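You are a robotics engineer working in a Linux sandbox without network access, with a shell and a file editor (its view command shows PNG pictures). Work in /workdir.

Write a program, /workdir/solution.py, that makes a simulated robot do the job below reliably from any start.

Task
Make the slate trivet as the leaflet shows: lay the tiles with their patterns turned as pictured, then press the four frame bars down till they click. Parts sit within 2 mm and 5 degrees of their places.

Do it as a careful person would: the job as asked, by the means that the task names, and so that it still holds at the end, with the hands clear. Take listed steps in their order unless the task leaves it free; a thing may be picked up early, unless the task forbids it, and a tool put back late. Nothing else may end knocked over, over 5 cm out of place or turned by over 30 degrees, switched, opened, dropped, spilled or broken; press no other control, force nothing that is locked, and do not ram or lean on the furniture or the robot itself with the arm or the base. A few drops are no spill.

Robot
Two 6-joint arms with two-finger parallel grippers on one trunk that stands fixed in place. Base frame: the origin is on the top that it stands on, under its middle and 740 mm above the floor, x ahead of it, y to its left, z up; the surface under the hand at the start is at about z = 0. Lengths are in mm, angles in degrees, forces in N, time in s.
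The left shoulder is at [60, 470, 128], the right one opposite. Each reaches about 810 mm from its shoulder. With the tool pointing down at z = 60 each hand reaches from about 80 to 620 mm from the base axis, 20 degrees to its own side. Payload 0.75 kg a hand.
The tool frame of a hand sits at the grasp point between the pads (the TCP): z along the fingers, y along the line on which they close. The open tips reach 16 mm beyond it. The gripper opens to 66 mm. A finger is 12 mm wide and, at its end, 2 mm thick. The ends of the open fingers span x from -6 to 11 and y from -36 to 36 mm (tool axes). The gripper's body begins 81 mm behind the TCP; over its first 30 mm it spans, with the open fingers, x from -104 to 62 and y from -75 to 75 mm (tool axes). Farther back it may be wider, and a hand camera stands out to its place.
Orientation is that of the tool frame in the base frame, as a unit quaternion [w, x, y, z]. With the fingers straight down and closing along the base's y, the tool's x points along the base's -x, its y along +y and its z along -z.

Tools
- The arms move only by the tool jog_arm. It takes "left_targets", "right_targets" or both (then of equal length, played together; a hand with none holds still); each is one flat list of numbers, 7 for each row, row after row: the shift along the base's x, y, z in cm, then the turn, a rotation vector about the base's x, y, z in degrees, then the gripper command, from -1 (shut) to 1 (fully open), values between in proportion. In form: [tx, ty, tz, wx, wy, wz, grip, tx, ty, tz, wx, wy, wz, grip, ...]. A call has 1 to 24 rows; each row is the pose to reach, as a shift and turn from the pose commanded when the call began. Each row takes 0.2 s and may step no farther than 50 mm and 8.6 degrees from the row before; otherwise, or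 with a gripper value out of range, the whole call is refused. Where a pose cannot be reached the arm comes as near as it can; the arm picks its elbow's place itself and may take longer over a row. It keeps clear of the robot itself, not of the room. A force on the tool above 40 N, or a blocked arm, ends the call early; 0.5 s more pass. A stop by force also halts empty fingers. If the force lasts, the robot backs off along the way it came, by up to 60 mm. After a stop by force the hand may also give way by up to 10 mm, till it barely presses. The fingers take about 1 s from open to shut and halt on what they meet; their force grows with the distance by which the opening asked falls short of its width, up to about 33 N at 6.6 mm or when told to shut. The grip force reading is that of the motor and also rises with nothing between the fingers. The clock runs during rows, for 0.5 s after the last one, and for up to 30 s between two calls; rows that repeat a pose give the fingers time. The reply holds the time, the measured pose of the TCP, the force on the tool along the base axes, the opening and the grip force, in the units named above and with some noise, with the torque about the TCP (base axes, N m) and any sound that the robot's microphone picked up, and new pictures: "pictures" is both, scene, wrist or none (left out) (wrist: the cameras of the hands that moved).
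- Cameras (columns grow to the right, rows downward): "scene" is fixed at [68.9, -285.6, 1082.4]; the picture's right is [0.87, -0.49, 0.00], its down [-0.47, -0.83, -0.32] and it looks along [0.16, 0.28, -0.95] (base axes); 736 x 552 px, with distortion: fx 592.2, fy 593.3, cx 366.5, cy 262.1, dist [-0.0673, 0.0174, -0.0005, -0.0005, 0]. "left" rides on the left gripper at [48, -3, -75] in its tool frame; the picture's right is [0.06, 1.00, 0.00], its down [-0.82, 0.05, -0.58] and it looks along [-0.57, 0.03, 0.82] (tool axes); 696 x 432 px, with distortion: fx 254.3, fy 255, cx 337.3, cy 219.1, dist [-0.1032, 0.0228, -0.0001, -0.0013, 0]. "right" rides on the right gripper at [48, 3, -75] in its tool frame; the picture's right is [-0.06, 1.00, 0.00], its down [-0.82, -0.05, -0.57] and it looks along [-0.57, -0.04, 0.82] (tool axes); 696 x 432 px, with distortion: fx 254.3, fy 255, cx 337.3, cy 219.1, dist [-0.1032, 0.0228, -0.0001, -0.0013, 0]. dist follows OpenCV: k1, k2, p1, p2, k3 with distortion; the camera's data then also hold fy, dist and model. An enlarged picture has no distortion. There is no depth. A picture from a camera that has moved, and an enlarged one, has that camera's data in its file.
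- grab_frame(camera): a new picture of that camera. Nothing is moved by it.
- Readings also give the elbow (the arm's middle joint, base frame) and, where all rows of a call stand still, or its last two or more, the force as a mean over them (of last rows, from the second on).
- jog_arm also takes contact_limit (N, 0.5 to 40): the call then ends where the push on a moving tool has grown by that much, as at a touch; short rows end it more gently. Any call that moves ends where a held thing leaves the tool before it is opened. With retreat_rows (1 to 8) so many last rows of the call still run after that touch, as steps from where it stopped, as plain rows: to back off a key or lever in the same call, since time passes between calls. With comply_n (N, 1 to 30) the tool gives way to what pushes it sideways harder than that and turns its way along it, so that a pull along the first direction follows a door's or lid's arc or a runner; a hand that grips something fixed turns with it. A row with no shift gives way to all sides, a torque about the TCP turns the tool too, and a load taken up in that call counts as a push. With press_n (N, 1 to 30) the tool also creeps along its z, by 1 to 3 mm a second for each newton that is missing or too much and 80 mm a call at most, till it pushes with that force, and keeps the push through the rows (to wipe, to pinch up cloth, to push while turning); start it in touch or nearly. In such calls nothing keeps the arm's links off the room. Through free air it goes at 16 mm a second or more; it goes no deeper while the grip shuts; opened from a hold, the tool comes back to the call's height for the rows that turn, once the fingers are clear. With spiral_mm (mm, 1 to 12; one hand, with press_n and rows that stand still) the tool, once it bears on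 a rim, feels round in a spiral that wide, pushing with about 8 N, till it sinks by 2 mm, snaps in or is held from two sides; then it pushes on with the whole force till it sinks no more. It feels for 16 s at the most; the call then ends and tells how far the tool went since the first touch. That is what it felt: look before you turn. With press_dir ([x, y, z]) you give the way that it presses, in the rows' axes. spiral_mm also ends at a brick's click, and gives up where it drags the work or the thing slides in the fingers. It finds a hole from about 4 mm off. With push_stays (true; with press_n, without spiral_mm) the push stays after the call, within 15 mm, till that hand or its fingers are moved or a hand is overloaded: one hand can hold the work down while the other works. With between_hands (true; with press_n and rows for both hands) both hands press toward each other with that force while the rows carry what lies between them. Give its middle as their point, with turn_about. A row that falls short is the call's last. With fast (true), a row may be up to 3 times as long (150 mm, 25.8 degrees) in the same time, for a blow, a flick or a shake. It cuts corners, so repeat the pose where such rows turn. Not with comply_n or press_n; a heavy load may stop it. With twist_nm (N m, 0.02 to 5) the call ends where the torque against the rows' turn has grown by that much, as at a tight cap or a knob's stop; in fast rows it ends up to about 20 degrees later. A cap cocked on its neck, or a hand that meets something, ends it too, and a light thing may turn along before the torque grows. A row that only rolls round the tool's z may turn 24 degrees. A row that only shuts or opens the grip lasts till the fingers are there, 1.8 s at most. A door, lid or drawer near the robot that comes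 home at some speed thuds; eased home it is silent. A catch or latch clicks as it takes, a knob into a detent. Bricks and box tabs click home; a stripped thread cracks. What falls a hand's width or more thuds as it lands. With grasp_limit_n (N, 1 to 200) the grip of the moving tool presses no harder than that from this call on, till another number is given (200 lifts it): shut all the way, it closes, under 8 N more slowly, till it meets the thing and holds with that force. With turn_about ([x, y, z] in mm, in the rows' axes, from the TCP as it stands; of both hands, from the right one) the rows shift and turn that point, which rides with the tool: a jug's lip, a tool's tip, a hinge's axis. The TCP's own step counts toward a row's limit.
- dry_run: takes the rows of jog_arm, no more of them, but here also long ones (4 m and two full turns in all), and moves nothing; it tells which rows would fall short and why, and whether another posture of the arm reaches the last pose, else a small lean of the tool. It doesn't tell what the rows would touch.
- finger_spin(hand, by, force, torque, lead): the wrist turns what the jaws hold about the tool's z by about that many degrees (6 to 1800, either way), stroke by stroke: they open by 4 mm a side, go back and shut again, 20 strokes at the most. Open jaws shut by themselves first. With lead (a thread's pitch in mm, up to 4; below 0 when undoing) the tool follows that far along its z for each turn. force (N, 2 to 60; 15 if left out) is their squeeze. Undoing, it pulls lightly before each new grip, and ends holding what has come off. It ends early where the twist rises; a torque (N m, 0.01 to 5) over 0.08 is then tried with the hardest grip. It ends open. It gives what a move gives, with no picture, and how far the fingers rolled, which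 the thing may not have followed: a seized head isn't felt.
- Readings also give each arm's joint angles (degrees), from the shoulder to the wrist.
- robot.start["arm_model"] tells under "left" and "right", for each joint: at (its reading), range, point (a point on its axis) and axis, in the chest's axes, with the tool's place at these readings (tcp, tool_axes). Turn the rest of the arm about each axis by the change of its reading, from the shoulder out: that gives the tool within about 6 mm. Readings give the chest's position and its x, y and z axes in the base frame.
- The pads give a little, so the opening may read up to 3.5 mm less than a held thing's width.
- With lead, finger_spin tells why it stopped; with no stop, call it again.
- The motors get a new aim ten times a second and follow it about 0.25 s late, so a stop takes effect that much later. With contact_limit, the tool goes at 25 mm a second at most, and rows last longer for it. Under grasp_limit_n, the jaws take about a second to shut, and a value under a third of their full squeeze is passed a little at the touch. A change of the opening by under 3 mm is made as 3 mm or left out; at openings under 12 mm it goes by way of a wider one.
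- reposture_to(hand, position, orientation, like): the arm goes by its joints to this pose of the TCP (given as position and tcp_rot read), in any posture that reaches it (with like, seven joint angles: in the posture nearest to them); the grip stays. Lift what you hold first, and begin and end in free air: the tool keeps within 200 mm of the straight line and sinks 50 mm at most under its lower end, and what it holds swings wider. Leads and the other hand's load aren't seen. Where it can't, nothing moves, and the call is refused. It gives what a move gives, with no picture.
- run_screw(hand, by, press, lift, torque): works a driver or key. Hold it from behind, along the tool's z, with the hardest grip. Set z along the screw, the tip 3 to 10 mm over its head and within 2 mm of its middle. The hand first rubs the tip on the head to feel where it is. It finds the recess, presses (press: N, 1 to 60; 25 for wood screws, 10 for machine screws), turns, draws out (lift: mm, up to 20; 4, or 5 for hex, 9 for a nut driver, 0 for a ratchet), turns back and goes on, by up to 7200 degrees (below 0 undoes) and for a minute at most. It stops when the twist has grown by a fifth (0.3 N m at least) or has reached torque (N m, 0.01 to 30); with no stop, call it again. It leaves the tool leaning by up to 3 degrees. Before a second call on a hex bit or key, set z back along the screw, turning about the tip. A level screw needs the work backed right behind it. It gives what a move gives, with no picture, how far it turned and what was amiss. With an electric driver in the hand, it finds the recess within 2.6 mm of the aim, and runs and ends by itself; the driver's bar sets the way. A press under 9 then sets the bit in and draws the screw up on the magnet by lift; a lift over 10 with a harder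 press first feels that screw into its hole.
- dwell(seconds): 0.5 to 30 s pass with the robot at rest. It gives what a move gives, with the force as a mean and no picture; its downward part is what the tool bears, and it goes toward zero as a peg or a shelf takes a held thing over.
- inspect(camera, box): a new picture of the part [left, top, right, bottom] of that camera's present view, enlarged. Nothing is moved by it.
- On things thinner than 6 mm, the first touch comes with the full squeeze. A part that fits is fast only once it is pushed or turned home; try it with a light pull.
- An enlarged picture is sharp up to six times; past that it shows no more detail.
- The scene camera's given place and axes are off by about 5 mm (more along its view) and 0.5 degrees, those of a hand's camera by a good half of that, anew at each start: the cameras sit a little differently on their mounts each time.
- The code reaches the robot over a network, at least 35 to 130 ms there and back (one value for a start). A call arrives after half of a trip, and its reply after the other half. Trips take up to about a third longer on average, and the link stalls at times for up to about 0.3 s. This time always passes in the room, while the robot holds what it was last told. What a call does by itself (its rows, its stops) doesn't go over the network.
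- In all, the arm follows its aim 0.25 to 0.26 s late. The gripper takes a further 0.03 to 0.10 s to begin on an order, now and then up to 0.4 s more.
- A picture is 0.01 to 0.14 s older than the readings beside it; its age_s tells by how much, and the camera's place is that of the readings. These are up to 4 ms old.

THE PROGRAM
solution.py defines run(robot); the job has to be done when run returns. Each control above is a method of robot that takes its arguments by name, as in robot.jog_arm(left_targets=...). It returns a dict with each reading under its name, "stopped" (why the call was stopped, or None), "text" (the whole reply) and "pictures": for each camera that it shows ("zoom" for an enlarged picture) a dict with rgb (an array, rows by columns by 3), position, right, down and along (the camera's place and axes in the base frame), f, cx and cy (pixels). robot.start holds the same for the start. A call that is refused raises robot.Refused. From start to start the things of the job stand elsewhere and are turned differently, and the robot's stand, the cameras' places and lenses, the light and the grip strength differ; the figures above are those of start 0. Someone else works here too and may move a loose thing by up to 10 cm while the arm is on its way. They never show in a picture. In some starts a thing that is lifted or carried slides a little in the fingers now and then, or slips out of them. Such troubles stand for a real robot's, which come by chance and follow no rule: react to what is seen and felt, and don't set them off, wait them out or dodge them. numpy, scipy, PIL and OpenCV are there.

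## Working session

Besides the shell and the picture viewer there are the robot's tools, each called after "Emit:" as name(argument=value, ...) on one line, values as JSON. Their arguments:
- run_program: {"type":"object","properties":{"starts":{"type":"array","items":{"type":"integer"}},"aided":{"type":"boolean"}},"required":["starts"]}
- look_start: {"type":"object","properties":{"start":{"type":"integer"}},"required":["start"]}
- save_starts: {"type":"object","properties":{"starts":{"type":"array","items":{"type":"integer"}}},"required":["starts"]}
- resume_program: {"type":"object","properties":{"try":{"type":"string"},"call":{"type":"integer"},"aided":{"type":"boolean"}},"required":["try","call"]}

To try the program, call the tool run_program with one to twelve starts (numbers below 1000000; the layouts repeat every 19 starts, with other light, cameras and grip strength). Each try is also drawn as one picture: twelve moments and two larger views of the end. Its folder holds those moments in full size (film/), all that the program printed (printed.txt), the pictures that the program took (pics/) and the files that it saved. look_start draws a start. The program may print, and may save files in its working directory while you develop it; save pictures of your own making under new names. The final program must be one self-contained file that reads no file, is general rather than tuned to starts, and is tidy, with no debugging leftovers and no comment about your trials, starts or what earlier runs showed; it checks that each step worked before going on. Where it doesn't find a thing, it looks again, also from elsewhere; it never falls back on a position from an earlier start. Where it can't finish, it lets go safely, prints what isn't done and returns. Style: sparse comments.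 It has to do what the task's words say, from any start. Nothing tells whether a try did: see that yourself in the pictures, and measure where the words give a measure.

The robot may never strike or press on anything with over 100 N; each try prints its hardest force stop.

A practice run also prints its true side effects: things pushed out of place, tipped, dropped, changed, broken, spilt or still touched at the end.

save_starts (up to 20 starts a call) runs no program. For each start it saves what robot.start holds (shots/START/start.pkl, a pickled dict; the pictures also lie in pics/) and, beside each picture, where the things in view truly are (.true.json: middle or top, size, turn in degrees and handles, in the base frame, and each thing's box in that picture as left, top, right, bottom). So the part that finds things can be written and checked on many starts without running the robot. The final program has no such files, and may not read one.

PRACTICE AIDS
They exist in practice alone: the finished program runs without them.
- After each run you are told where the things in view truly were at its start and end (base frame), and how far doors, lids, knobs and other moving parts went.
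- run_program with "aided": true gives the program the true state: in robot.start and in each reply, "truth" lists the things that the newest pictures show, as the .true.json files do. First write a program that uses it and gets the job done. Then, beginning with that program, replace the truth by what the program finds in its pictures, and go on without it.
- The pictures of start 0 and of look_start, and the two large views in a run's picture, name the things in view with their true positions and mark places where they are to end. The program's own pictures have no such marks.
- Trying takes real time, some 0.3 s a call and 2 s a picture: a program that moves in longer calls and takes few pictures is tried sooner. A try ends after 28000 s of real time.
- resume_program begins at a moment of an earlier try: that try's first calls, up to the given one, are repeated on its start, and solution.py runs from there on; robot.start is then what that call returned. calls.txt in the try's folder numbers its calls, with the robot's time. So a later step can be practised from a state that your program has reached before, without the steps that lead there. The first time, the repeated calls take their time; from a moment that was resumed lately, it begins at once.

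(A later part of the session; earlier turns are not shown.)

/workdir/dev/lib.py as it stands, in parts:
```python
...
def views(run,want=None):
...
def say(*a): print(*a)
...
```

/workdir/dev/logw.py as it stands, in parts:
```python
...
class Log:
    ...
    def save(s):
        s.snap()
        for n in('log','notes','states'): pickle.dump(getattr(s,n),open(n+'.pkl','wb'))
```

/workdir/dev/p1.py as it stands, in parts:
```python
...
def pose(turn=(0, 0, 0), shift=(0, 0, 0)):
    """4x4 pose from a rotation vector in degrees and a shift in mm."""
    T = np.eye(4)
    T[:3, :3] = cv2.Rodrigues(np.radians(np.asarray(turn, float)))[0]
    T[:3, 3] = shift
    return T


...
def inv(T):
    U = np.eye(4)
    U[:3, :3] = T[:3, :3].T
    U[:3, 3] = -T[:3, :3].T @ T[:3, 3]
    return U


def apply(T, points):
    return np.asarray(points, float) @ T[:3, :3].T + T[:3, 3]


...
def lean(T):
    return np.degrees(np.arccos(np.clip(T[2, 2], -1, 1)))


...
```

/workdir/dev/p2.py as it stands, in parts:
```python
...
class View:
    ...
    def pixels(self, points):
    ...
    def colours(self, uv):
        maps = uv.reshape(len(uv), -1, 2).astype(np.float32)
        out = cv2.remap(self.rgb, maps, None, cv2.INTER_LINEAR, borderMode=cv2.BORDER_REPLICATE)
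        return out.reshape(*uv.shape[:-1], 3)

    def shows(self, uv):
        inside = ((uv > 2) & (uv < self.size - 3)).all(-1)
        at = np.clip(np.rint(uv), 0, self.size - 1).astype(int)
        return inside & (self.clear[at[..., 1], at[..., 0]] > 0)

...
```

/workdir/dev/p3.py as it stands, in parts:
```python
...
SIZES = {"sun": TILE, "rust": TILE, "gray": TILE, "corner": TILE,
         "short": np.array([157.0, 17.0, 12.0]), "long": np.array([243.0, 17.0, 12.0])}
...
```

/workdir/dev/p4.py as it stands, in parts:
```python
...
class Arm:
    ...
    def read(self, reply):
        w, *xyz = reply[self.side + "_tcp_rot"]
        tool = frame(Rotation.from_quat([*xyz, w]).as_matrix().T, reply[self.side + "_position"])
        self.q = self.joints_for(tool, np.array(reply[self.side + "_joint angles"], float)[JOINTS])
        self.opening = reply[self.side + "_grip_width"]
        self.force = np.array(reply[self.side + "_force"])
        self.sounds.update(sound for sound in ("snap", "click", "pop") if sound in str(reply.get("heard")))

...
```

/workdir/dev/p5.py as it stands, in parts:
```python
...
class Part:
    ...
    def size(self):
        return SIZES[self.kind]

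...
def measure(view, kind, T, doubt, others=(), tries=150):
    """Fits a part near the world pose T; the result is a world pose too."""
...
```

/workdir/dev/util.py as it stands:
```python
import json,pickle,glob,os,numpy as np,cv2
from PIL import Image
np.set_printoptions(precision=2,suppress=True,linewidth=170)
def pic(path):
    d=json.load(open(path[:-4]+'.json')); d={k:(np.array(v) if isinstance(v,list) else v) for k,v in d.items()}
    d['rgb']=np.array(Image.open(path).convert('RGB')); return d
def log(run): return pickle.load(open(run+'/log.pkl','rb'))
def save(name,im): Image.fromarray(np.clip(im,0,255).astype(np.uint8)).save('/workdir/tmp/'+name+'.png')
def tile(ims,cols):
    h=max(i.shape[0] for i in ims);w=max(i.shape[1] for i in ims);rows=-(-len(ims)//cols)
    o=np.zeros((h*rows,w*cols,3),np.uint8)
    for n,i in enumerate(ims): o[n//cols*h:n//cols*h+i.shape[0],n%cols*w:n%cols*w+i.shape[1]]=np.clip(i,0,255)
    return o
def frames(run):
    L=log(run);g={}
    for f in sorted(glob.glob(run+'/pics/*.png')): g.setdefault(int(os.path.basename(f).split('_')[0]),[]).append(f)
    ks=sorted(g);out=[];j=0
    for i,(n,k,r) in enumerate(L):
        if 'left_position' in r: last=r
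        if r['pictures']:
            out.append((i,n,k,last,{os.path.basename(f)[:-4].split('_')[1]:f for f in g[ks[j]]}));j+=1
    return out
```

```bash
cd /workdir/dev; cat > tx.py <<'E'
from lib import *
import sys,re
out=[]
for run in sorted(glob.glob('/workdir/runs/015_*')+glob.glob('/workdir/runs/020_*')):
    if not os.path.exists(run+'/states.pkl'): continue
    S=pickle.load(open(run+'/states.pkl','rb'))
    say_=open(run+'/say.txt').read().split('\n')
    takes=[(int(re.match(r'\[(\d+)',l).group(1)),l.split()[2]) for l in say_ if ' TAKE short' in l or ' TAKE long' in l]
    clicks=[int(re.match(r'\[(\d+)',l).group(1)) for l in say_ if '  press' in l and 'True' in l]
    if not takes: continue
    for v in views(run,('pick','check')):
        i=v.n['index']
        if i not in S or i<takes[0][0] or v.pose[2,3]<140: continue
        kind=[k for c,k in takes if c<=i][-1]
        for k,p in enumerate(S[i]['parts']):
            if p['kind']==kind and p['place'] is None:
                T=p['T'];c=apply(inv(v.pose),T[:3,3]);uv=v.pixels(c[None])
                e=v.pixels(apply(inv(v.pose)@T,np.array([X,-X])*SIZES[p['kind']][0]/2))
                if c[2]>0 and v.shows(e).all() and abs(uv[0,0]-v.size[0]/2)<110 and abs(uv[0,1]-v.size[1]/2)<140:
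                    f=measure(v,p['kind'],T,(6,3,2,4,4,4));f=measure(v,p['kind'],f.T,(3,2,2,3,3,3))
                    if f.support<0.8 or lean(f.T)>45: continue
                    L=SIZES[p['kind']][0]/2
                    g=np.stack([*np.meshgrid(np.arange(-L+1,L-.9,.5),np.arange(-7,7.1,.5)),],-1);g=np.dstack([g,np.full(g.shape[:2],6)])
                    uv=v.pixels(apply(inv(v.pose)@f.T,g))
                    out.append(dict(run=run[-11:],i=i,kind=kind,tag=v.n['tag'],T=f.T,rgb=v.colours(uv),seen=v.shows(uv),clicked=sum(c<i for c in clicks),take=sum(c<=i for c,_ in takes)))
    print(run,len(out),flush=True)
pickle.dump(out,open('/workdir/tmp/grain.pkl','wb'))
E
python3 tx.py
```

```text
/workdir/runs/015_start19 9
/workdir/runs/015_start20 21
/workdir/runs/015_start21 29
/workdir/runs/015_start25 38
/workdir/runs/015_start26 47
/workdir/runs/015_start30 54
/workdir/runs/015_start31 62
/workdir/runs/015_start32 77
/workdir/runs/020_start22 85
/workdir/runs/020_start23 92
/workdir/runs/020_start24 104
/workdir/runs/020_start27 115
/workdir/runs/020_start28 122
/workdir/runs/020_start29 131
/workdir/runs/020_start33 142
/workdir/runs/020_start34 150
/workdir/runs/020_start35 157
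/workdir/runs/020_start36 166
/workdir/runs/020_start37 176
/workdir/runs/020_start51 184
```

```bash
cd /workdir/dev; cat > tx2.py <<'E'
from util import *
import itertools
from scipy.ndimage import gaussian_filter
D=pickle.load(open('/workdir/tmp/grain.pkl','rb'))
def feat(d,mode):
    rgb=d['rgb'][::2,::2]   # 1mm
    L=rgb.shape[1]/2;x=np.arange(rgb.shape[1])-L+.5;hole=50.6 if d['kind']=='short' else 86
    keep=(abs(abs(x)-hole)>7)
    lg=np.log(rgb+8)
    if mode[0]=='L': g=lg.mean(-1)
    if mode[0]=='R': g=lg[...,0]
    if mode[0]=='C': g=np.log(np.maximum(rgb[...,0]-rgb[...,2],5))
    g=g[1:-1]
    g=g-g.mean(0)
    g=gaussian_filter(g[:,keep],(0.7,3))
    if 'm' in mode: g=g-g.mean(1,keepdims=True)
    if 'h' in mode: g=g-.5*g.mean(1,keepdims=True)
    return g/np.linalg.norm(g)
def sim(a,b): return max((a*b).sum(),(a*b[::-1,::-1]).sum())
for mode in ('L','Lm','Lh','R','Rm','C','Cm'):
    pos,neg=[],[]
    for a,b in itertools.combinations(D,2):
        if a['run']==b['run'] and a['kind']==b['kind'] and a['tag']=='pick' and a['seen'].mean()>.97 and b['seen'].mean()>.97:
            s=sim(feat(a,mode),feat(b,mode))
            (pos if a['take']==b['take'] else neg if a['clicked']!=b['clicked'] and abs(a['take']-b['take'])==1 else []).append((round(s,2),a['run'][-2:],a['i'],b['i']))
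    print(mode,len(pos),len(neg));print(' pos',[tuple(map(str,p)) for p in sorted(pos)[:7]]);print(' neg',[tuple(map(str,p)) for p in sorted(neg)[-7:]], np.median([p[0] for p in neg]))
E
python3 tx2.py | tr -d "'"
```

```text
L 94 55
 pos [(0.23, 20, 944, 996), (0.23, 20, 944, 1013), (0.24, 20, 944, 983), (0.67, 20, 809, 868), (0.77, 28, 609, 640), (0.81, 27, 709, 746), (0.83, 51, 680, 704)]
 neg [(0.87, 27, 754, 768), (0.88, 22, 637, 681), (0.88, 36, 544, 584), (0.89, 19, 565, 611), (0.89, 22, 637, 708), (0.9, 26, 648, 711), (0.9, 26, 648, 722)] 0.78
Lm 94 55
 pos [(0.16, 20, 944, 996), (0.17, 20, 944, 1013), (0.19, 20, 944, 983), (0.76, 20, 809, 868), (0.81, 33, 525, 548), (0.82, 28, 609, 640), (0.87, 33, 487, 513)]
 neg [(0.9, 22, 637, 681), (0.9, 22, 637, 708), (0.9, 27, 754, 768), (0.9, 36, 544, 584), (0.91, 19, 565, 611), (0.91, 26, 648, 722), (0.92, 26, 648, 711)] 0.78
Lh 94 55
 pos [(0.18, 20, 944, 996), (0.19, 20, 944, 1013), (0.2, 20, 944, 983), (0.69, 20, 809, 868), (0.8, 28, 609, 640), (0.89, 33, 487, 513), (0.89, 33, 525, 548)]
 neg [(0.89, 22, 637, 681), (0.89, 27, 754, 768), (0.89, 36, 544, 584), (0.9, 22, 637, 708), (0.91, 19, 565, 611), (0.91, 26, 648, 722), (0.92, 26, 648, 711)] 0.74
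R 94 55
 pos [(0.15, 20, 944, 996), (0.16, 20, 944, 1013), (0.17, 20, 944, 983), (0.67, 20, 809, 868), (0.94, 27, 709, 746), (0.94, 28, 609, 640), (0.95, 51, 680, 704)]
 neg [(0.88, 20, 880, 944), (0.88, 26, 648, 722), (0.89, 22, 637, 681), (0.89, 26, 648, 711), (0.89, 27, 754, 768), (0.89, 36, 544, 584), (0.9, 22, 637, 708)] 0.74
Rm 94 55
 pos [(0.22, 20, 944, 983), (0.22, 20, 944, 1013), (0.23, 20, 944, 996), (0.79, 20, 809, 868), (0.9, 32, 643, 683), (0.9, 32, 643, 694), (0.91, 32, 643, 662)]
 neg [(0.91, 22, 637, 681), (0.91, 26, 648, 711), (0.91, 27, 754, 768), (0.91, 29, 630, 705), (0.91, 34, 568, 634), (0.91, 36, 544, 584), (0.92, 22, 637, 708)] 0.76
C 94 55
 pos [(0.12, 20, 944, 996), (0.14, 20, 944, 983), (0.14, 20, 944, 1013), (0.66, 20, 809, 868), (0.92, 25, 566, 598), (0.92, 35, 668, 692), (0.93, 25, 660, 691)]
 neg [(0.87, 29, 630, 705), (0.88, 21, 604, 680), (0.88, 28, 685, 726), (0.88, 28, 685, 753), (0.89, 34, 568, 607), (0.89, 34, 568, 634), (0.9, 21, 604, 646)] 0.69
Cm 94 55
 pos [(0.36, 20, 944, 996), (0.39, 20, 944, 1013), (0.42, 20, 944, 983), (0.78, 32, 643, 662), (0.79, 32, 643, 694), (0.8, 32, 643, 683), (0.81, 32, 643, 667)]
 neg [(0.91, 24, 747, 802), (0.91, 28, 685, 726), (0.91, 28, 685, 753), (0.91, 29, 630, 705), (0.91, 34, 568, 634), (0.92, 21, 604, 646), (0.92, 34, 568, 607)] 0.76
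```

```bash
cd /workdir/dev; cat >> tx2.py <<'E'
rows=[]
for d in D:
    if d['run'][-2:] in('20','32') :
        lg=np.log(d['rgb']+8)[...,0];lg=lg-lg.mean(0)
        im=np.repeat(np.clip(128+lg*1500,0,255)[...,None],3,2).astype(np.uint8);im=cv2.resize(im,None,fx=1.6,fy=1.3);im=cv2.copyMakeBorder(im,0,3,0,1050-im.shape[1],cv2.BORDER_CONSTANT)
        cv2.putText(im,f"{d['run'][-2:]} c{d['i']} {d['tag']} t{d['take']} {d['T'][:3,3].round()}",(780,25),0,.45,(255,255,255));rows.append(im)
save('a',np.vstack(rows))
A=[d for d in D if d['run'][-2:]=='24' and d['i'] in(672,688)];print(sim(feat(A[0],'R'),feat(A[1],'R')))
E
python3 tx2.py | tail -1;  grep -v "  base\|  part\|hold" ../runs/015_start20/say.txt | sed -n '/TAKE short/,$p' | grep -v SEAT | cut -c1-170
```

```text
0.5112214
[630] TAKE short right 0.4 [  31.89 -201.79   -5.46] 4 grasp [0. 0. 0.] [-12.6   0.    0. ] 28.0 to [   0.  -114.4    6. ] True
[638]   grasp [-0.24 -0.3   0.09  0.12 -1.09 -0.03] [-1.3 -1.6 -0.9]
[639]   width 15.6 [ 0.11 -0.18  0.09 -0.31  0.02  0.07] [-0.5  0.6  1.3]
[643]   above [ 0.35 -0.65 17.9   0.35 -0.16 17.26]
[644]   over [ 0.55  1.35 17.91  0.55  1.45 17.04] [0.  0.1 0.7]
[647]   above [ 2.25  1.48 23.56  2.38  0.53 18.6 ]
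[648]   over [-1.03 -0.91 13.07 -1.03 -1.24 13.33] [-1.7 -1.9  0.1]
[650]   above [ 0.67 -1.21 16.86  0.67 -0.56 16.53]
[651]   over [-1.03  1.15 14.41 -1.03  1.03 14.47] [-0.6 -0.5  0.6]
[658] TROUBLE a laid bar is not to be seen
[662] found again short [   1.05 -106.17   11.52] [1.05 8.23] 26 49
[670]   touch [ 0.6  -0.2   0.01 -0.51  0.54  3.39] [-0.9 -3.4 18. ] [-1.14  0.92  2.01] [-0.41  0.91  0.  ]
[671]   drag [ 0.25 -0.24 -0.22  1.2  -0.57  0.29] [ 1.7 -1.4  5.8]
[672]   drag [  0.71   0.07   1.33 -10.36   6.98   1.42] [-1.3 -2.   0. ]
[682]   touch [ 0.17  0.11 -0.12 -1.03  0.73  2.58] [-3.  -2.5 17.7] [-0.46 -0.17  0.99] [-0.85 -0.52  0.  ]
[683]   drag [ 0.45 -0.11 -0.24  0.39  0.02  0.36] [4.  4.8 6. ]
[684]   drag [ 0.22 -0.   -0.24 -1.65 -2.05 -0.  ] [4.6 4.8 6.1]
[694]   touch [ 0.09 -0.05 -0.01 -0.81 -0.45  2.19] [-2.7 -6.  19.4] [0.38 0.41 1.01] [ 0.73 -0.68  0.  ]
[695]   drag [ 0.01  0.    0.19 -0.02 -0.6   0.2 ] [-2.2  1.1  7.1]
[696]   drag [ 0.09 -0.08  0.18  0.1  -0.69  0.2 ] [-1.9  3.7  8.4]
[697]   drag [ 0.1   0.09 -0.46  3.27 -3.66  0.33] [-3.9  3.8  7.8]
[707]   touch [ 0.15  0.02  0.33 -0.74 -0.48  2.64] [-3.6 -4.7 16.7] [-0.62  0.27  1.44] [-0.96 -0.27  0.  ]
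[708]   drag [ 0.58 -0.34  0.17  0.53 -0.23  0.33] [2.1 3.1 7.9]
[709]   drag [ 0.58 -0.34  0.4  -0.46 -0.65  0.34] [4.3 2.7 7.7]
[710]   drag [ 0.46 -0.23  0.52 -1.2  -0.88  0.36] [6.1 3.1 7.3]
[719]   touch [ 0.22 -0.09  0.33 -0.2   0.22  0.01] [-0.8 -1.6 17. ] [ 0.84  0.19 -1.18] [0.56 0.83 0.  ]
[720]   drag [-0.32  0.33 -0.36 -0.32  0.44  0.15] [ -7.4 -10.8  17. ]
[721]   drag [ 0.34 -0.15  0.2   2.38  2.58  0.21] [-4.  -6.1  9.1]
[723] TROUBLE a tile does not settle in its pocket
[729] found again gray [ -1.13 -75.14  15.09] [-1.13  2.86] 5 25
[738]   touch [-0.16  0.04  0.22 -1.24 -1.96 -1.32] [-1.  -2.2 13.4] [ 0.56 -1.42 -2.68] [ 0.5  -0.87  0.  ]
[739]   drag [ 0.74 -0.4   0.28 -0.76  1.11  0.23] [0.  5.3 6.6]
[740]   drag [ 0.66 -0.32  0.12 -0.58  0.    0.34] [0.3 7.5 6.6]
[741]   drag [ 0.5  -0.15 -0.13  0.86 -2.33 -0.05] [-0.3  8.   6.6]
[752]   touch [ 0.12 -0.02 -0.05  0.37 -0.3   2.28] [-2.7 -4.2 18.7] [-0.36 -0.05  0.7 ] [-0.13 -0.99  0.  ]
[753]   drag [ 0.23 -0.11  0.14  0.3   0.05  0.2 ] [0.2 2.8 7.4]
[754]   drag [ 0.35 -0.23  0.25  0.23 -0.31  0.1 ] [1.1 4.9 8.9]
[755]   drag [ 0.24 -0.23  0.37 -0.28 -1.73 -0.38] [ 1.7  8.4 10. ]
[785] TAKE short right 0.0 [   1.05 -106.17   11.52] 26 grasp [0. 0. 0.] [-12.6   0.    0. ] 28.0 to [   0.  -114.4    6. ] True
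[788] TAKE short left 1.7 [ 71.36 389.52  -8.85] 15 grasp [0. 0. 0.] [-12.6   0.    0. ] 28.0 to [  0.  114.4   6. ] True
[791] TAKE short left 6.5 [ 67.6  401.31 -12.97] 91 grasp [90.  0.  0.] [-12.6  -2.5   0. ] 23.0 to [-10.   220.     0.22] False
[798]   grasp [-0.07 -0.12  0.04  0.41  0.59  0.75] [-1.3  0.1  0.7]
[799]   width 11.1 [-0.17 -0.24  0.04  0.84  0.47  0.75] [1.3 0.2 1.7]
[806] TAKE short left 0.4 [-10.17 219.21  -4.  ] 0 grasp [0. 0. 0.] [-12.6   0.    0. ] 28.0 to [  0.  114.4   6. ] True
[816]   grasp [-0.16 -0.14 -0.37 -0.01 -0.73  0.26] [-0.1  0.7  0.4]
[817]   width 15.6 [-0.17 -0.26 -0.37  0.11 -0.85  0.27] [-0.5 -0.2 -0.2]
[821]   above [ 0.64  0.06 19.77  0.64  0.2  20.4 ]
[822]   over [ 0.56  0.94 13.6   0.56  0.9  14.12] [ 0.6 -0.3  1.2]
[823]   down [-0.41  0.52  4.15 -0.41  0.36  4.33] [ 0.9 -1.3  2. ]
[829] PEGS short [-0.19  0.41  2.25 -0.19  0.43  2.61]
[832]   press 2 [-0.13 -0.23  0.29 -0.31  0.31  2.12] [-1.6  2.5 15.8] True
[833]   press 6 [-0.13 -0.23  0.29 -0.31  0.31  2.12] [ 0.9  0.1 18.5] True
[837] PEGS short [-0.01 -0.12  0.91 -0.01 -0.11  1.73]
[865] survey 16 Counter({'long': 1})
[865] TROUBLE no short piece can be reached
[868] PEGS short [0.11 0.21 1.92 0.11 0.31 2.45]
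[871]   press 2 [-0.07 -0.15  0.14  0.53  0.09  2.3 ] [-2.3 -1.7 15.7] False
[872]   press 6 [-0.07 -0.32 -0.02  0.01  0.17  1.48] [-0.1  0.  18.5] True
[876] PEGS short [0.13 0.31 0.79 0.13 0.48 1.41]
[876] TAKE long left 1.4 [-164.46  197.22   -6.3 ] 2 grasp [0. 0. 0.] [-48.   0.   0.] 28.0 to [-88.45   0.     6.  ] True
[885]   grasp [-0.01  0.12 -0.05  0.72 -0.13  0.34] [-0.9  0.4 -1.1]
[886]   width 15.6 [-0.01  0.12  0.36  0.69 -0.22  0.44] [0.3 0.3 0.4]
[891]   above [-0.48  1.32 19.95  0.1   1.31 21.38]
[892]   over [ 0.07 -1.92 16.92  0.01 -1.92 15.89] [0.4 0.3 0.6]
[894]   above [-0.87  1.78 18.73 -1.19  1.78 18.74]
[895]   over [ 0.39  1.25 15.08 -0.22  1.25 14.55] [0.4 1.3 1.2]
[897]   above [-1.15  3.44 13.83 -0.58  3.28 21.14]
[898]   over [ 0.99 -0.61 14.44  0.54 -0.61 15.57] [ 0.8 -3.7 -1. ]
[899]   down [ 0.71 -0.35  8.35  0.87 -0.35  7.11] [-0.2 -0.2  1.4]
[900]   down [ 0.77 -0.55  5.54  0.97 -0.55  4.05] [-0.8  0.2  3.6]
[906] PEGS long [0.67 0.24 2.38 0.45 0.24 1.37]
[909]   press 2 [-0.27  0.08 -0.15 -1.93  0.85  2.85] [-0.8  3.2 15.7] False
[910]   press 6 [-0.27 -0.03 -0.15 -1.81  0.94  2.76] [-0.4  0.8 15.6] False
[911]   press 10 [-0.38 -0.03 -0.27 -1.91  1.22  1.66] [-1.  -0.2 24.4] True
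[915] PEGS long [0.53 0.22 1.1  0.4  0.22 0.39]
[942] survey 16 Counter()
[942] TAKE long right 1.1 [-158.34 -140.15   -5.33] 1 grasp [  0.   0. 180.] [48. -0.  0.] 28.0 to [88.45  0.    6.  ] True
[950]   grasp [-0.15  0.03 -0.09  0.26 -0.03  0.4 ] [-0.8 -0.6 -0.3]
[951]   width 15.6 [-0.15  0.03 -0.09  0.36  0.07  0.5 ] [-0.2 -1.2 -0.3]
[955]   above [-0.06  0.95 17.68 -0.93  0.94 16.31]
[956]   over [-1.15 -1.25 12.1  -0.8  -1.25 11.8 ] [2.  2.1 0. ]
[958]   above [-2.77  1.09 20.87 -3.11  1.09 20.96]
[959]   over [-0.13  1.56 14.7   0.15  1.56 15.64] [ 0.6 -0.1  0.9]
[962]   above [-0.92  0.27 19.93 -0.33  0.27 18.29]
[963]   over [-1.27 -0.99 12.91 -0.76 -1.   12.33] [0.8 1.8 0.3]
[970] PEGS long [-2.91 -0.21 11.66 -2.27 -0.22 13.37]
[975]   touch [ 0.44 -0.04 -0.06  0.14  0.61  2.7 ] [-1.3 -3.2 10.6] [  2.27   0.22 -13.37] [ 1.   0.1 -0. ]
[976]   drag [-0.06  0.09 -0.88 12.78 -3.52 -5.66] [-0.3 -2.5  1.9]
[983] PEGS long [ 0.69 -1.74 -4.67 -0.1  -1.75 -6.39]
[988]   press 2 [-0.71  0.36  0.03 -1.46 -3.15 -5.37] [0.2 1.2 0.1] False
[989]   press 6 [-0.82  0.47 -0.1  -1.49 -3.7  -7.17] [0.3 0.2 6.1] False
[990]   press 10 [-0.81  0.47 -0.22 -1.49 -3.92 -7.87] [ 2.6  4.3 12.7] False
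[991]   press 14 [-0.8   0.47 -0.33 -1.59 -3.94 -8.17] [ 3.1  4.4 18.3] False
[996] PEGS long [ -1.42   0.   -10.24  -1.39   0.   -10.11]
[1003]   press 2 [-0.48  0.3  -0.03 -1.38 -2.83 -6.86] [-3.  -3.3  2.5] False
[1004]   press 6 [-0.47  0.43  0.16 -1.55 -2.92 -7.04] [ 3.2  6.  10.1] False
[1005]   press 10 [-0.31  0.27  0.12 -1.8  -3.09 -7.13] [ 0.5  2.6 15.2] False
[1006]   press 14 [-0.4   0.38 -0.02 -1.9  -3.31 -7.24] [ 1.5  4.1 17.7] False
[1013] PEGS long [ -1.46  -0.02 -10.14  -1.48  -0.02 -10.17]
[1017]   press 2 [-0.09  0.14  0.06 -0.26 -0.78 -3.44] [0.3 0.2 1.2] False
[1018]   press 6 [ -0.67   0.59   0.05  -1.5   -3.06 -10.01] [-0.2 -0.7  2.8] False
[1019]   press 10 [ -0.67   0.59   0.05  -1.6   -2.96 -10.21] [ 0.9  1.7 11.2] False
[1020]   press 14 [ -0.67   0.47   0.04  -1.67  -2.97 -10.31] [ 2.   0.7 17.1] False
[1024] PEGS long [-1.2  -0.11 -8.49 -1.1  -0.11 -9.42]
[1034]   touch [ 0.11  0.1   0.23 -0.87  0.69  1.67] [-2.2 -4.3 16.4] [ 0.07 -0.26 -1.53] [-0.5   0.87  0.  ]
[1035]   drag [-0.08  0.09 -0.07  0.13  0.74  0.4 ] [-3.1 -7.7 10.2]
[1036]   drag [-0.    0.18 -0.05  0.21  2.16  0.72] [-1.5 -7.   6.6]
[1091] END
```

View /workdir/tmp/a.png

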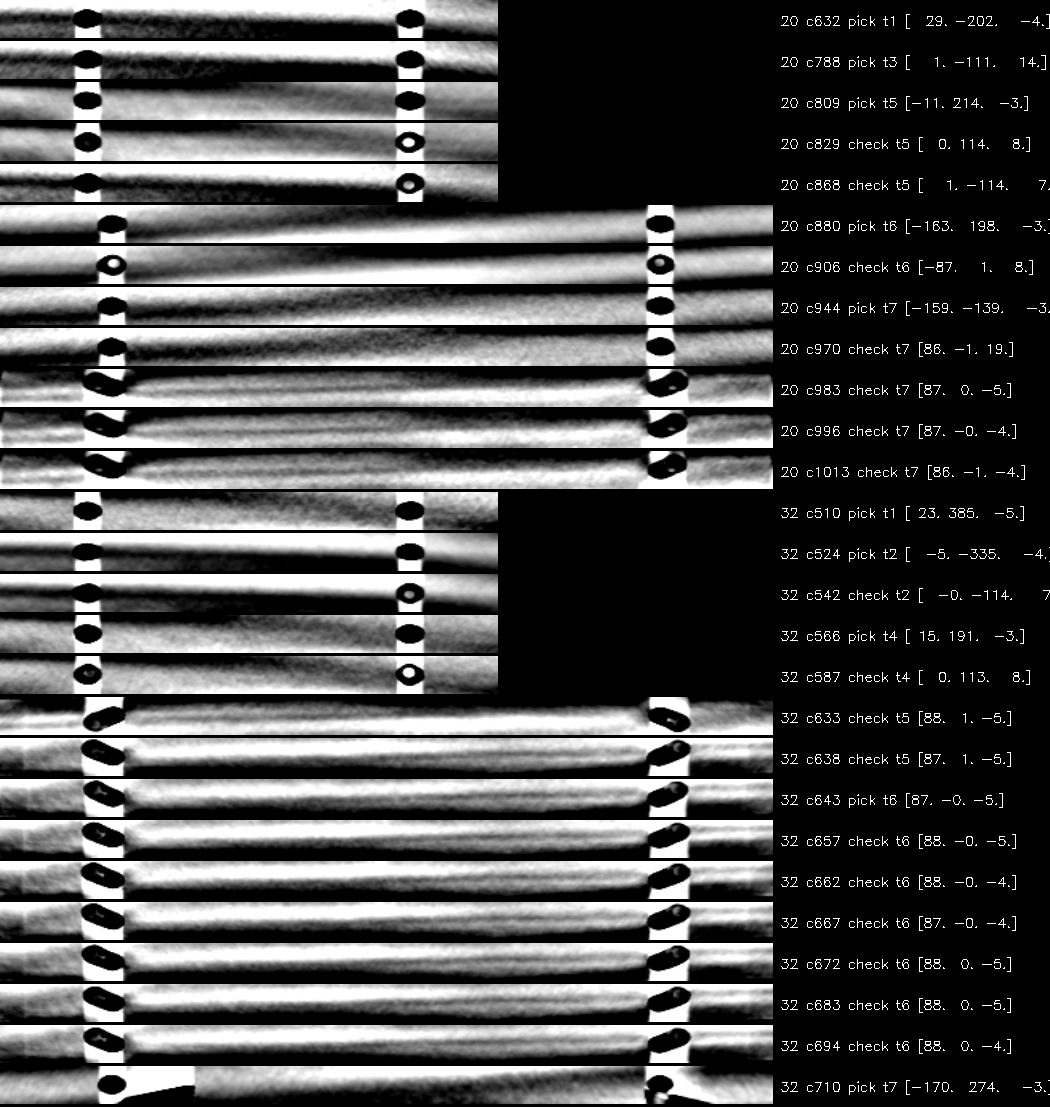

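```bash
cd /workdir; for s in 22 27 28 36 37 51; do echo == $s; grep -v "  base\|  part\|hold" runs/020_start$s/say.txt | grep -B3 -A3 "TROUBLE" | grep -v "^--" | grep -B3 -A3 "clear way\|not to be seen\|get down\|its peg" | cut -c1-190; done | head -130
```

```text
== 22
[233]   relaxed [ 2.59 -2.65 -0.18 -0.33 -1.18  5.06] [-2.6  3.5 -1.4]
[242] SEAT rust [52. 26.] [-1.13  0.21  0.07] [ 0.58 -0.49  0.21] [-0.17 -0.35  0.77  0.59]
[242] TAKE rust right 10.7 [ 129.05 -268.58  -13.77] 16 grasp [ 15.69  15.69 -89.  ] [-0. -6.  1.] 59.0 to [-52. -26.   5.] True
[248] TROUBLE there is no clear way
[253] found again rust [ 128.75 -264.36  -10.47] [0.22 0.32] 17 34
[253] TAKE rust right 20.4 [ 128.75 -264.36  -10.47] 17 grasp [  0. -40.   0.] [0. 0. 2.] 59.0 to [ -70.   -180.     -0.91] False
[258]   grasp [-0.1   0.01  0.27  0.87  1.14 -0.12] [ 1.8  0.1 -0.2]
== 27
[361] found again gray [ 17.64 123.21   5.29] [20.03 43.97] 15 19
[361] TAKE gray left 2.7 [ 17.64 123.21   5.29] 15 grasp [  0.   0. 180.] [0. 0. 0.] 59.0 to [ 0. 78.  5.] True
[371]   grasp [-0.46 -0.43 -0.05  1.32 -1.22  4.4 ] [ 0.1 -1.1 13.6]
[371] TROUBLE the fingers did not get down beside the part
[378] found again gray [ 19.43 124.46   0.92] [-0.21 -0.09] 10 23
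[378] TAKE gray left 3.2 [ 19.43 124.46   0.92] 10 grasp [ 0. 10.  0.] [6.  0.  0.5] 59.0 to [ 0. 78.  5.] True
[390]   grasp [-0.11  0.1  -0.5  -1.3  -0.57  1.32] [ 0.4 -0.1 -0.2]
[547]   slid [-1. -0.] 2 [-2.09 -3.14 -0.06  0.3  -0.35  3.27] [5.9 1.6 6.9]
[548]   slid [-1. -0.] 4 [-2.25 -3.14  0.02 -0.72 -0.29  3.14] [ 4.9 -2.   5.8]
[549]   relaxed [-2.1  -3.3  -0.31 -0.53  0.24  2.65] [2.4 1.2 1.9]
[558] TROUBLE a laid tile is not to be seen
[562] found again corner [ 50.11 -78.41   5.44] [-2.36 -0.85] 1 24
[568] SEAT corner [ 52. -78.] [0.24 0.35 0.17] [ 0.38  0.21 -0.45] [-0.69 -0.4  -0.49 -0.2 ]
[575] SEAT rust [ 52. -26.] [-1.55 -0.69  0.05] [-0.25  0.26  0.06] [ 0.42 -0.88  0.99 -0.31]
[734] PEGS long [0.92 0.47 9.4  0.73 0.57 3.64]
[739]   touch [ 0.77 -0.02 -0.2   0.74  0.46  3.1 ] [-1.4 -4.5 16.8] [-0.92 -0.47 -9.4 ] [-0.89 -0.46 -0.  ]
[740]   drag [-0.27  0.35  0.54 -8.11 -0.39 -6.42] [0.9 3.  0.3]
[746] TROUBLE a laid bar is not to be seen
[749] found again long [-91.31  -0.71  17.7 ] [-2.86 -0.71] 79 13
[749] TAKE long left 6.2 [-91.31  -0.71  17.7 ] 79 grasp [ -0.   127.28 127.28] [83.   2.5  0. ] 23.0 to [-150.      0.      0.22] False
[756] PEGS long [ 1.5   1.09 -0.28  0.38  1.13  2.88]
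[762]   press 10 [-0.4  -0.37  0.17 -0.97 -0.01  1.33] [ 1.5 -3.5 22.4] True
[766] PEGS long [ 1.06  0.53 -0.08  0.42  0.53  1.24]
[766] TAKE long left 1.8 [-176.06  289.32   -6.34] 3 grasp [0. 0. 0.] [89.  0.  0.] 28.0 to [88.45  0.    6.  ] True
[768] TROUBLE there is no clear way
[771] found again long [-175.33  290.47   -4.55] [-0.96 -0.27] 4 59
[771] TAKE long left 2.3 [-175.33  290.47   -4.55] 4 grasp [  0.   0. 180.] [-89.   0.   0.] 28.0 to [88.45  0.    6.  ] True
[779]   grasp [ 0.18 -0.08 -0.08  0.55  0.31 -0.76] [-0.9  1.  -0.2]
== 28
[83]   relaxed [ 2.59  2.31 -0.08  0.79 -2.14  2.08] [-0.3  1.4 -0.4]
[89] SEAT sun [ 0. 26.] [-0.71  0.16 -0.24] [ 0.97 -0.58 -1.47] [-1.7  -1.83 -1.1  -1.24]
[89] TAKE sun right 9.5 [ 124.93 -308.52   -7.65] 18 grasp [-7.85  7.85 89.75] [0.  6.  0.5] 59.0 to [  0. -26.   5.] True
[91] TROUBLE there is no clear way
[95] found again sun [ 124.87 -308.17  -10.35] [-0.06  0.35] 17 33
[95] TAKE sun right 12.2 [ 124.87 -308.17  -10.35] 17 grasp [ -7.85  -7.85 -89.75] [0.  6.  0.5] 59.0 to [  0. -26.   5.] True
[106]   grasp [ 0.02  0.07  0.12 -0.8   0.29 -1.2 ] [-4.8 -1.  -0.5]
== 36
[624]   threaded [-0.98  0.7  11.13] [ 5.6 -2.1  2. ]
[631]   over [-0.82  0.07 13.57] [-1.5  1.1  0.3] [-6.17 -0.34 -2.15]
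[633]   threaded [-3.27 -0.75 12.83] [-2.7  2.2  2. ]
[635] TROUBLE a bar does not go on to its peg
[648] found again long [-31.37 178.52  -4.8 ] [-1.38 -1.42] 2 57
[648] TAKE long left 1.2 [-31.37 178.52  -4.8 ] 2 grasp [0. 0. 0.] [-83.   0.   0.] 28.0 to [88.45  0.    6.  ] True
[657]   grasp [-0.07 -0.04 -0.21  0.5   0.56 -0.28] [ 1.1 -1.   0.2]
== 37
== 51
[509] SEAT gray [  0. -78.] [ 0.43  0.37 -0.03] [-0.39 -0.58  0.6 ] [0.58 0.93 0.27 0.62]
[513] SEAT rust [-52. -26.] [0.02 0.25 0.1 ] [-0.34 -0.21 -0.47] [-0.37 -0.36 -0.58 -0.56]
[522] SEAT rust [-52.  26.] [-1.03  0.57 -0.18] [0.23 0.45 0.65] [ 1.31  0.45  0.84 -0.03]
[524] TROUBLE a laid tile is not to be seen
[530] found again sun [ 2.2  95.67 15.34] [ 2.28 69.95] 6 8
[530] TAKE sun left 30.9 [ 2.2  95.67 15.34] 6 grasp [ 0.  0. 90.] [0. 0. 0.] 59.0 to [ 0. 26.  5.] True
[567] survey 16 Counter()
```

```bash
cd /workdir; grep "TAKE\|SEAT\|TROUBLE\|found again\|survey\|touch" runs/020_start37/say.txt | cut -c1-175 | head -120
```

```text
[63] survey 16 Counter()
[63] TAKE sun left 0.7 [-88.54 181.1   -4.51] 1 grasp [0. 0. 0.] [0. 0. 0.] 59.0 to [ 0. 26.  5.] True
[88] SEAT sun [ 0. 26.] [-1.2   0.74 -0.4 ] [-0.08 -0.26 -0.74] [-0.94 -1.56  0.07 -0.55]
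[88] TAKE sun right 2.9 [  38.54 -251.63   -8.29] 4 grasp [-15.69   0.   179.32] [0.  0.  0.5] 59.0 to [  0. -26.   5.] True
[123] SEAT sun [  0. -26.] [-4.55 -1.35  0.15] [0.48 0.35 1.79] [ 4.24  3.11  0.43 -0.69]
[130]   touch [ 0.34 -0.21 -0.08  0.62 -0.57  0.27] [ 1.1  1.7 14. ] [-0.48 -0.35 -1.79] [-0.68  0.73  0.  ]
[142] SEAT sun [  0. -26.] [-6.56 -1.74  0.1 ] [0.58 0.26 2.63] [ 6.06  4.61  0.58 -0.87]
[149]   touch [-0.05 -0.14 -0.17  0.74 -0.54 -0.84] [-0.7 -1.2 11.4] [-0.58 -0.26 -2.63] [-0.56  0.83  0.  ]
[159] SEAT sun [  0. -26.] [-5.09 -0.98  0.07] [0.39 0.48 2.01] [ 4.53  3.71  0.27 -0.55]
[166]   touch [-0.12 -0.25  0.07  0.24 -0.64 -0.34] [-1.9 -2.9 10.9] [-0.39 -0.48 -2.01] [-0.58  0.82  0.  ]
[177] SEAT sun [  0. -26.] [-9.33 -0.64  0.52] [0.85 0.51 3.41] [ 7.48  6.98 -0.3  -0.8 ]
[184]   touch [ 0.19  0.42 -0.04 -0.7   0.13 -1.39] [-3.4 -4.5  8.3] [-0.85 -0.51 -3.41] [-0.45  0.89  0.  ]
[194] SEAT sun [  0. -26.] [-5.41 -1.29  0.12] [0.5  0.43 1.97] [ 4.74  3.67  0.22 -0.86]
[202]   touch [-0.04 -0.02  0.16 -0.72 -1.23  0.37] [-1.9 -2.7  8.4] [-0.5  -0.43 -1.97] [-0.63  0.78  0.  ]
[206] TROUBLE a tile does not settle in its pocket
[211] found again sun [  1.76 -25.21  -0.26] [1.76 0.79] 3 28
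[218] SEAT sun [  0. -26.] [-4.77 -0.32  0.15] [-0.27  0.41  1.93] [ 4.04  3.78  0.05 -0.21]
[224]   touch [ 0.06  0.08 -0.07 -0.29 -1.41 -0.08] [-3.1 -4.4 11.4] [ 0.27 -0.41 -1.93] [0.19 0.98 0.  ]
[234] SEAT sun [  0. -26.] [-3.74  3.47 -0.1 ] [-0.21  0.21  1.78] [ 1.87  4.77 -1.26  1.64]
[241]   touch [-0.11 -0.08 -0.09 -0.43 -1.23  0.27] [-2.  -3.7 10.9] [ 0.21 -0.21 -1.78] [0.82 0.57 0.  ]
[250] SEAT sun [  0. -26.] [-4.08 -1.23  0.16] [0.17 0.42 1.61] [ 3.82  2.79  0.4  -0.63]
[256]   touch [ 0.04  0.24  0.02 -1.06 -2.26  0.34] [-2.6 -4.6  9.5] [-0.17 -0.42 -1.61] [-0.58  0.81  0.  ]
[267] SEAT sun [  0. -26.] [-5.53 -1.24  0.27] [-0.19  0.27  2.45] [ 5.26  4.23  0.63 -0.4 ]
[274]   touch [-0.19 -0.17 -0.02 -0.57 -0.9  -0.61] [-0.5 -3.  13.9] [ 0.19 -0.27 -2.45] [-0.12  0.99  0.  ]
[284] SEAT sun [  0. -26.] [-2.81  2.33 -0.34] [-0.31  0.03  1.14] [ 1.34  3.28 -1.02  0.92]
[291]   touch [ 0.31  0.03 -0.41 -0.25  0.23  0.73] [-1.4 -3.  16.9] [ 0.31 -0.03 -1.14] [0.79 0.62 0.  ]
[295] TROUBLE a tile does not settle in its pocket
[300] found again sun [  2.31 -25.16   1.04] [2.31 0.84] 2 30
[307] SEAT sun [  0. -26.] [-4.6  -0.69  0.11] [0.45 0.45 1.72] [ 3.91  3.34  0.06 -0.51]
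[313]   touch [-0.34  0.01 -0.17 -0.55 -1.02  0.19] [-1.1 -2.5 13. ] [-0.45 -0.45 -1.72] [-0.61  0.79  0.  ]
[323] SEAT sun [  0. -26.] [-4.77 -1.06  0.07] [0.45 0.46 1.8 ] [ 4.23  3.34  0.23 -0.66]
[330]   touch [-0.1  -0.26  0.13 -0.76 -1.04  0.16] [-2.4 -5.3 11.5] [-0.45 -0.46 -1.8 ] [-0.65  0.76  0.  ]
[343] SEAT sun [  0. -26.] [-6.28 -0.97  0.15] [0.3  0.36 2.47] [ 5.47  4.66  0.22 -0.59]
[349]   touch [-0.01  0.12  0.41 -1.14 -0.41 -0.6 ] [-2.2 -2.8 10.5] [-0.3  -0.36 -2.47] [-0.39  0.92  0.  ]
[359] SEAT sun [  0. -26.] [-5.2  -1.82  0.13] [0.39 0.44 1.97] [ 4.88  3.36  0.53 -0.99]
[369]   touch [ 0.07  0.09 -0.08 -0.41  0.16 -0.  ] [-1.5 -3.  14.9] [-0.39 -0.44 -1.97] [-0.67  0.74  0.  ]
[379] SEAT sun [  0. -26.] [-6.28 -2.91  0.43] [0.96 0.6  3.11] [ 6.9   4.49  1.65 -0.77]
[385]   touch [-0.11  0.11 -0.32 -0.37 -1.43 -1.26] [-0.4 -3.2 13.2] [-0.96 -0.6  -3.11] [-0.84  0.54  0.  ]
[390] TROUBLE a tile does not settle in its pocket
[395] found again sun [  2.22 -25.39   0.31] [2.22 0.61] 3 28
[402] SEAT sun [  0. -26.] [-2.63  3.84 -0.23] [-0.53  0.16  0.96] [ 0.44  3.65 -1.76  1.44]
[408]   touch [ 0.31 -0.3  -0.27  0.65 -0.29  0.94] [-0.5 -2.7 16.2] [ 0.53 -0.16 -0.96] [0.94 0.34 0.  ]
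[417] SEAT sun [  0. -26.] [-4.57 -0.86  0.17] [-0.06  0.47  1.66] [ 3.91  3.19  0.08 -0.63]
[424]   touch [ 0.14 -0.17  0.14 -1.02 -1.39  0.53] [-2.7 -3.3 12.2] [ 0.06 -0.47 -1.66] [-0.22  0.97  0.  ]
[437] SEAT sun [  0. -26.] [-5.09 -1.05  0.23] [0.15 0.33 1.89] [ 4.43  3.56  0.17 -0.7 ]
[443]   touch [ 0.22 -0.4   0.04 -0.83 -0.7  -0.09] [-1.2 -1.6 14. ] [-0.15 -0.33 -1.89] [-0.38  0.92  0.  ]
[455] SEAT sun [  0. -26.] [-4.4  -4.37  0.59] [0.3  0.26 1.85] [ 5.49  1.85  1.79 -1.85]
[461]   touch [ 0.3   0.18 -0.08 -0.74 -1.28  0.08] [-1.  -2.2 13.4] [-0.3  -0.26 -1.85] [-0.85  0.53  0.  ]
[472] SEAT sun [  0. -26.] [-6.58 -1.21  0.16] [0.11 0.42 2.61] [ 5.82  4.82  0.33 -0.68]
[481]   touch [ 0.32 -0.15 -0.03  0.38 -1.49 -0.44] [-1.4 -3.7 10.9] [-0.11 -0.42 -2.61] [-0.31  0.95  0.  ]
[485] TROUBLE a tile does not settle in its pocket
[490] found again sun [  2.63 -25.37   0.69] [2.63 0.63] 3 28
[497] SEAT sun [  0. -26.] [-4.92 -0.64  0.15] [0.02 0.49 1.88] [ 4.19  3.66  0.07 -0.46]
[504]   touch [ 0.15  0.34 -0.07 -0.71 -0.12  0.22] [-2.  -1.5 12.4] [-0.02 -0.49 -1.88] [-0.22  0.98  0.  ]
[513] SEAT sun [  0. -26.] [-4.53 -0.6   0.14] [0.23 0.45 1.64] [ 3.77  3.27 -0.02 -0.52]
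[520]   touch [ 0.32 -0.31 -0.12  1.08 -0.57  0.31] [-0.7 -1.5 15.2] [-0.23 -0.45 -1.64] [-0.44  0.9   0.  ]
[531] SEAT sun [  0. -26.] [-5.87 -0.84  0.24] [0.3  0.47 2.29] [ 5.07  4.37  0.16 -0.54]
[539]   touch [ 0.31  0.03 -0.33 -0.55 -1.02 -0.11] [-0.3 -3.  11.8] [-0.3  -0.47 -2.29] [-0.42  0.91  0.  ]
[549] SEAT sun [  0. -26.] [-5.25 -1.25  0.22] [0.1  0.48 2.36] [ 5.06  4.02  0.66 -0.37]
[558]   touch [-0.1  -0.25 -0.03  0.05 -1.39 -0.13] [-0.5  0.3  8.5] [-0.1  -0.48 -2.36] [-0.42  0.91  0.  ]
[570] SEAT sun [  0. -26.] [-6.66  0.06  0.2 ] [0.21 0.44 2.5 ] [ 5.22  5.27 -0.35 -0.29]
[577]   touch [ 0.07 -0.25 -0.03 -0.27 -1.1  -0.56] [-0.6 -0.9 14.7] [-0.21 -0.44 -2.5 ] [-0.14  0.99  0.  ]
[582] TROUBLE a tile does not settle in its pocket
[587] found again sun [  2.29 -25.35   0.42] [2.29 0.65] 3 27
[587] TAKE rust left 1.1 [ 73.26 181.04  -6.13] 1 grasp [  0.   0. 180.] [0. 0. 0.] 59.0 to [52. 26.  5.] True
[596] found again rust [ 49.66 203.12  -5.51] [-23.6   22.09] 1 32
[596] TAKE rust left 0.8 [ 49.66 203.12  -5.51] 1 grasp [  0.   0. 180.] [0. 0. 0.] 59.0 to [52. 26.  5.] True
[628] SEAT rust [52. 26.] [-0.21 -0.36  0.03] [ 0.13 -0.44 -0.26] [-0.33 -0.5  -0.02 -0.2 ]
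[628] TAKE rust left 1.0 [-69.03 276.06  -6.53] 3 grasp [0. 0. 0.] [0. 0. 0.] 59.0 to [-52.  26.   5.] True
[654] SEAT rust [-52.  26.] [ 0.06  0.18 -0.19] [ 0.41 -0.17 -0.08] [-0.03  0.02 -0.18 -0.13]
[654] TAKE rust right 2.1 [  72.89 -179.28   -5.9 ] 1 grasp [  7.85   7.85 -89.75] [0.  0.  0.5] 59.0 to [-52. -26.   5.] True
[693] SEAT rust [-52. -26.] [ 1.27  0.31 -0.1 ] [-0.48  0.33 -0.46] [-0.86  0.2  -1.12 -0.06]
[693] TAKE rust right 5.5 [   6.21 -429.81  -18.53] 1 grasp [ 0. 20.  0.] [0. 0. 1.] 59.0 to [ 52. -26.   5.] True
[729] SEAT rust [ 52. -26.] [0.82 0.19 0.  ] [0.33 0.27 0.05] [ 0.48  0.32 -0.21 -0.37]
[729] TAKE gray right 1.0 [ -77.49 -281.82   -8.09] 2 grasp [ -0.  -0. -90.] [0. 0. 0.] 59.0 to [  0. -78.   5.] True
[761] SEAT gray [  0. -78.] [ 0.08  0.16 -0.16] [ 0.34  0.39 -0.45] [-0.42 -0.35 -0.56 -0.49]
[761] TAKE gray left 1.5 [ 95.83 272.19  -4.92] 1 grasp [ 0.  0. 90.] [0. 0. 0.] 59.0 to [ 0. 78.  5.] True
[787] SEAT gray [ 0. 78.] [ 0.05  0.01 -0.03] [ 0.41 -0.31 -0.18] [-0.19 -0.15 -0.2  -0.16]
[787] TAKE corner left 3.8 [ -7.5  181.32  -7.23] 1 grasp [0. 0. 0.] [0. 0. 0.] 59.0 to [-52.  78.   5.] True
[811] SEAT corner [-52.  78.] [ 0.18 -0.5   0.03] [-0.55 -0.33  0.97] [0.84 1.26 0.69 1.11]
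[811] TAKE corner right 4.3 [  -8.03 -179.53   -5.87] 1 grasp [ 0.  0. 90.] [0. 0. 0.] 59.0 to [-52. -78.   5.] True
[840] SEAT corner [-52. -78.] [ 0.41 -0.09 -0.04] [-0.54  0.46  0.1 ] [-0.11  0.23 -0.04  0.31]
[840] TAKE corner left 5.3 [-163.82  310.62   -4.77] 0 grasp [ -0.  -0. -90.] [0. 0. 0.] 59.0 to [52. 78.  5.] True
[852] TROUBLE the left arm was stopped: stopped in row 20 (left hand): the held thing left the tool; the commanded pose is now the measured one
[857] found again corner [-48.27 189.93  -8.2 ] [-20.14  22.42] 3 30
[857] TAKE corner left 3.8 [-48.27 189.93  -8.2 ] 3 grasp [ 0.  0. 90.] [0. 0. 0.] 59.0 to [52. 78.  5.] True
[867] TROUBLE the left arm was stopped: stopped in row 6 (left hand): the held thing left the tool; the commanded pose is now the measured one
[871] found again corner [-48.21 188.95  -7.95] [-8.32  8.19] 4 28
[871] TAKE corner left 3.8 [-48.21 188.95  -7.95] 4 grasp [ 0.  0. 90.] [0. 0. 0.] 59.0 to [52. 78.  5.] True
[901] SEAT corner [52. 78.] [ 0.07 -2.27 -0.15] [ 0.81 -0.29  1.9 ] [2.88 2.82 0.98 0.92]
[904]   touch [ 0.1   0.15 -0.18 -0.55  0.25 -0.84] [-0.7  0.7 14.4] [-0.81  0.29 -1.9 ] [-0.98  0.18  0.  ]
[912] SEAT corner [52. 78.] [-0.01  0.09 -0.08] [-0.27  0.04  0.59] [0.55 0.56 0.62 0.63]
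[912] TAKE corner right 7.1 [ -82.27 -390.46  -11.66] 15 grasp [-7.85  7.85 89.75] [-0.  -6.   0.5] 59.0 to [ 52. -78.   5.] True
[918] TAKE corner right 6.6 [ -83.2  -392.45  -16.04] 1 grasp [-7.85  7.85 89.75] [-0.  -6.   0.5] 59.0 to [ 52. -78.   5.] True
[951] SEAT corner [ 52. -78.] [ 1.04  2.05 -0.  ] [-0.24 -0.06  0.59] [-0.7   1.01  0.17  1.88]
[955]   touch [ 0.41 -0.4  -0.14  1.22 -1.21  1.12] [ 2.4  0.1 14.6] [ 0.24  0.06 -0.59] [ 0.96 -0.27  0.  ]
[966] SEAT corner [ 52. -78.] [ 0.12  0.14 -0.01] [ 0.45 -0.49  0.01] [-0.1   0.02  0.    0.12]
[974] SEAT sun [  0. -26.] [-0.5  -0.65 -0.58] [-0.43 -0.3   0.61] [1.09 0.55 0.68 0.13]
[980] SEAT gray [  0. -78.] [ 0.27  0.99 -0.1 ] [ 0.32  0.31 -0.53] [-0.23 -0.01 -1.06 -0.83]
[986] SEAT rust [-52. -26.] [-0.2   0.07 -0.05] [-0.31  0.26  0.01] [ 0.12 -0.04  0.07 -0.1 ]
[995] SEAT rust [-52.  26.] [-0.5   0.72 -0.15] [ 0.39 -0.14  0.09] [ 0.6   0.19 -0.   -0.42]
[999] SEAT sun [ 0. 26.] [-0.12  0.3  -0.5 ] [ 0.03 -0.12 -0.37] [-0.29 -0.54 -0.19 -0.44]
[1005] SEAT rust [52. 26.] [ 0.29 -0.03 -0.08] [ 0.11 -0.62  0.19] [0.06 0.3  0.08 0.32]
[1011] SEAT rust [ 52. -26.] [ 0.55  0.43 -0.1 ] [-0.04  0.44  0.51] [0.92 0.56 0.47 0.11]
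[1015] SEAT gray [ 0. 78.] [ 0.05  0.36 -0.04] [-0.42  0.42  0.27] [0.41 0.45 0.1  0.14]
[1015] TAKE short left 1.1 [ 86.84 377.43  -4.9 ] 42 grasp [0. 0. 0.] [-47.6   0.    0. ] 28.0 to [  0.  114.4   6. ] True
[1017] TAKE short left 1.1 [ 89.15 376.98 -16.08] 1 grasp [0. 0. 0.] [53.6  0.   0. ] 28.0 to [  0.  114.4   6. ] True
[1052] TAKE short right 1.4 [  91.5  -326.38   -4.49] 4 grasp [0. 0. 0.] [-47.6   0.    0. ] 28.0 to [   0.  -114.4    6. ] True
[1063] TROUBLE the right arm was stopped: stopped in row 5 (right hand): the held thing left the tool; the commanded pose is now the measured one
[1066] found again short [  86.59 -326.81   -3.05] [-4.98  0.99] 2 53
[1066] TAKE short right 0.9 [  86.59 -326.81   -3.05] 2 grasp [0. 0. 0.] [-47.6   0.    0. ] 28.0 to [   0.  -114.4    6. ] True
[1098] TAKE long right 0.6 [-157.87 -139.48   -4.84] 2 grasp [  0.   0. 180.] [83. -0.  0.] 28.0 to [-88.45   0.     6.  ] True
[1147] TAKE long left 1.6 [-157.91  139.44   -8.58] 4 grasp [0. 0. 0.] [89.  0.  0.] 28.0 to [88.45  0.    6.  ] True
[1191] SEAT rust [ 52. -26.] [ 0.48 -0.5   0.04] [-0.09  0.4  -0.25] [-0.26  0.16 -0.66 -0.24]
[1197] SEAT corner [ 52. -78.] [0.1  0.24 0.  ] [ 0.37 -0.22  0.22] [0.08 0.28 0.16 0.36]
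[1202] SEAT gray [  0. -78.] [ 0.05  0.17 -0.07] [ 0.35  0.59 -0.08] [-0.03  0.01 -0.18 -0.13]
[1208] SEAT corner [-52. -78.] [ 0.94 -0.59  0.07] [0.55 0.39 0.4 ] [-0.24  0.55  0.25  1.04]
[1212] SEAT rust [-52. -26.] [-0.68  0.49 -0.03] [-0.34  0.28 -0.16] [ 0.33 -0.24 -0.08 -0.65]
[1216] SEAT rust [-52.  26.] [-0.94  0.35  0.06] [ 0.47 -0.2  -0.13] [ 0.41 -0.38  0.12 -0.67]
[1220] SEAT corner [-52.  78.] [-0.7  -0.47  0.06] [-0.39 -0.61  0.21] [-0.28  0.12  0.31  0.71]
```

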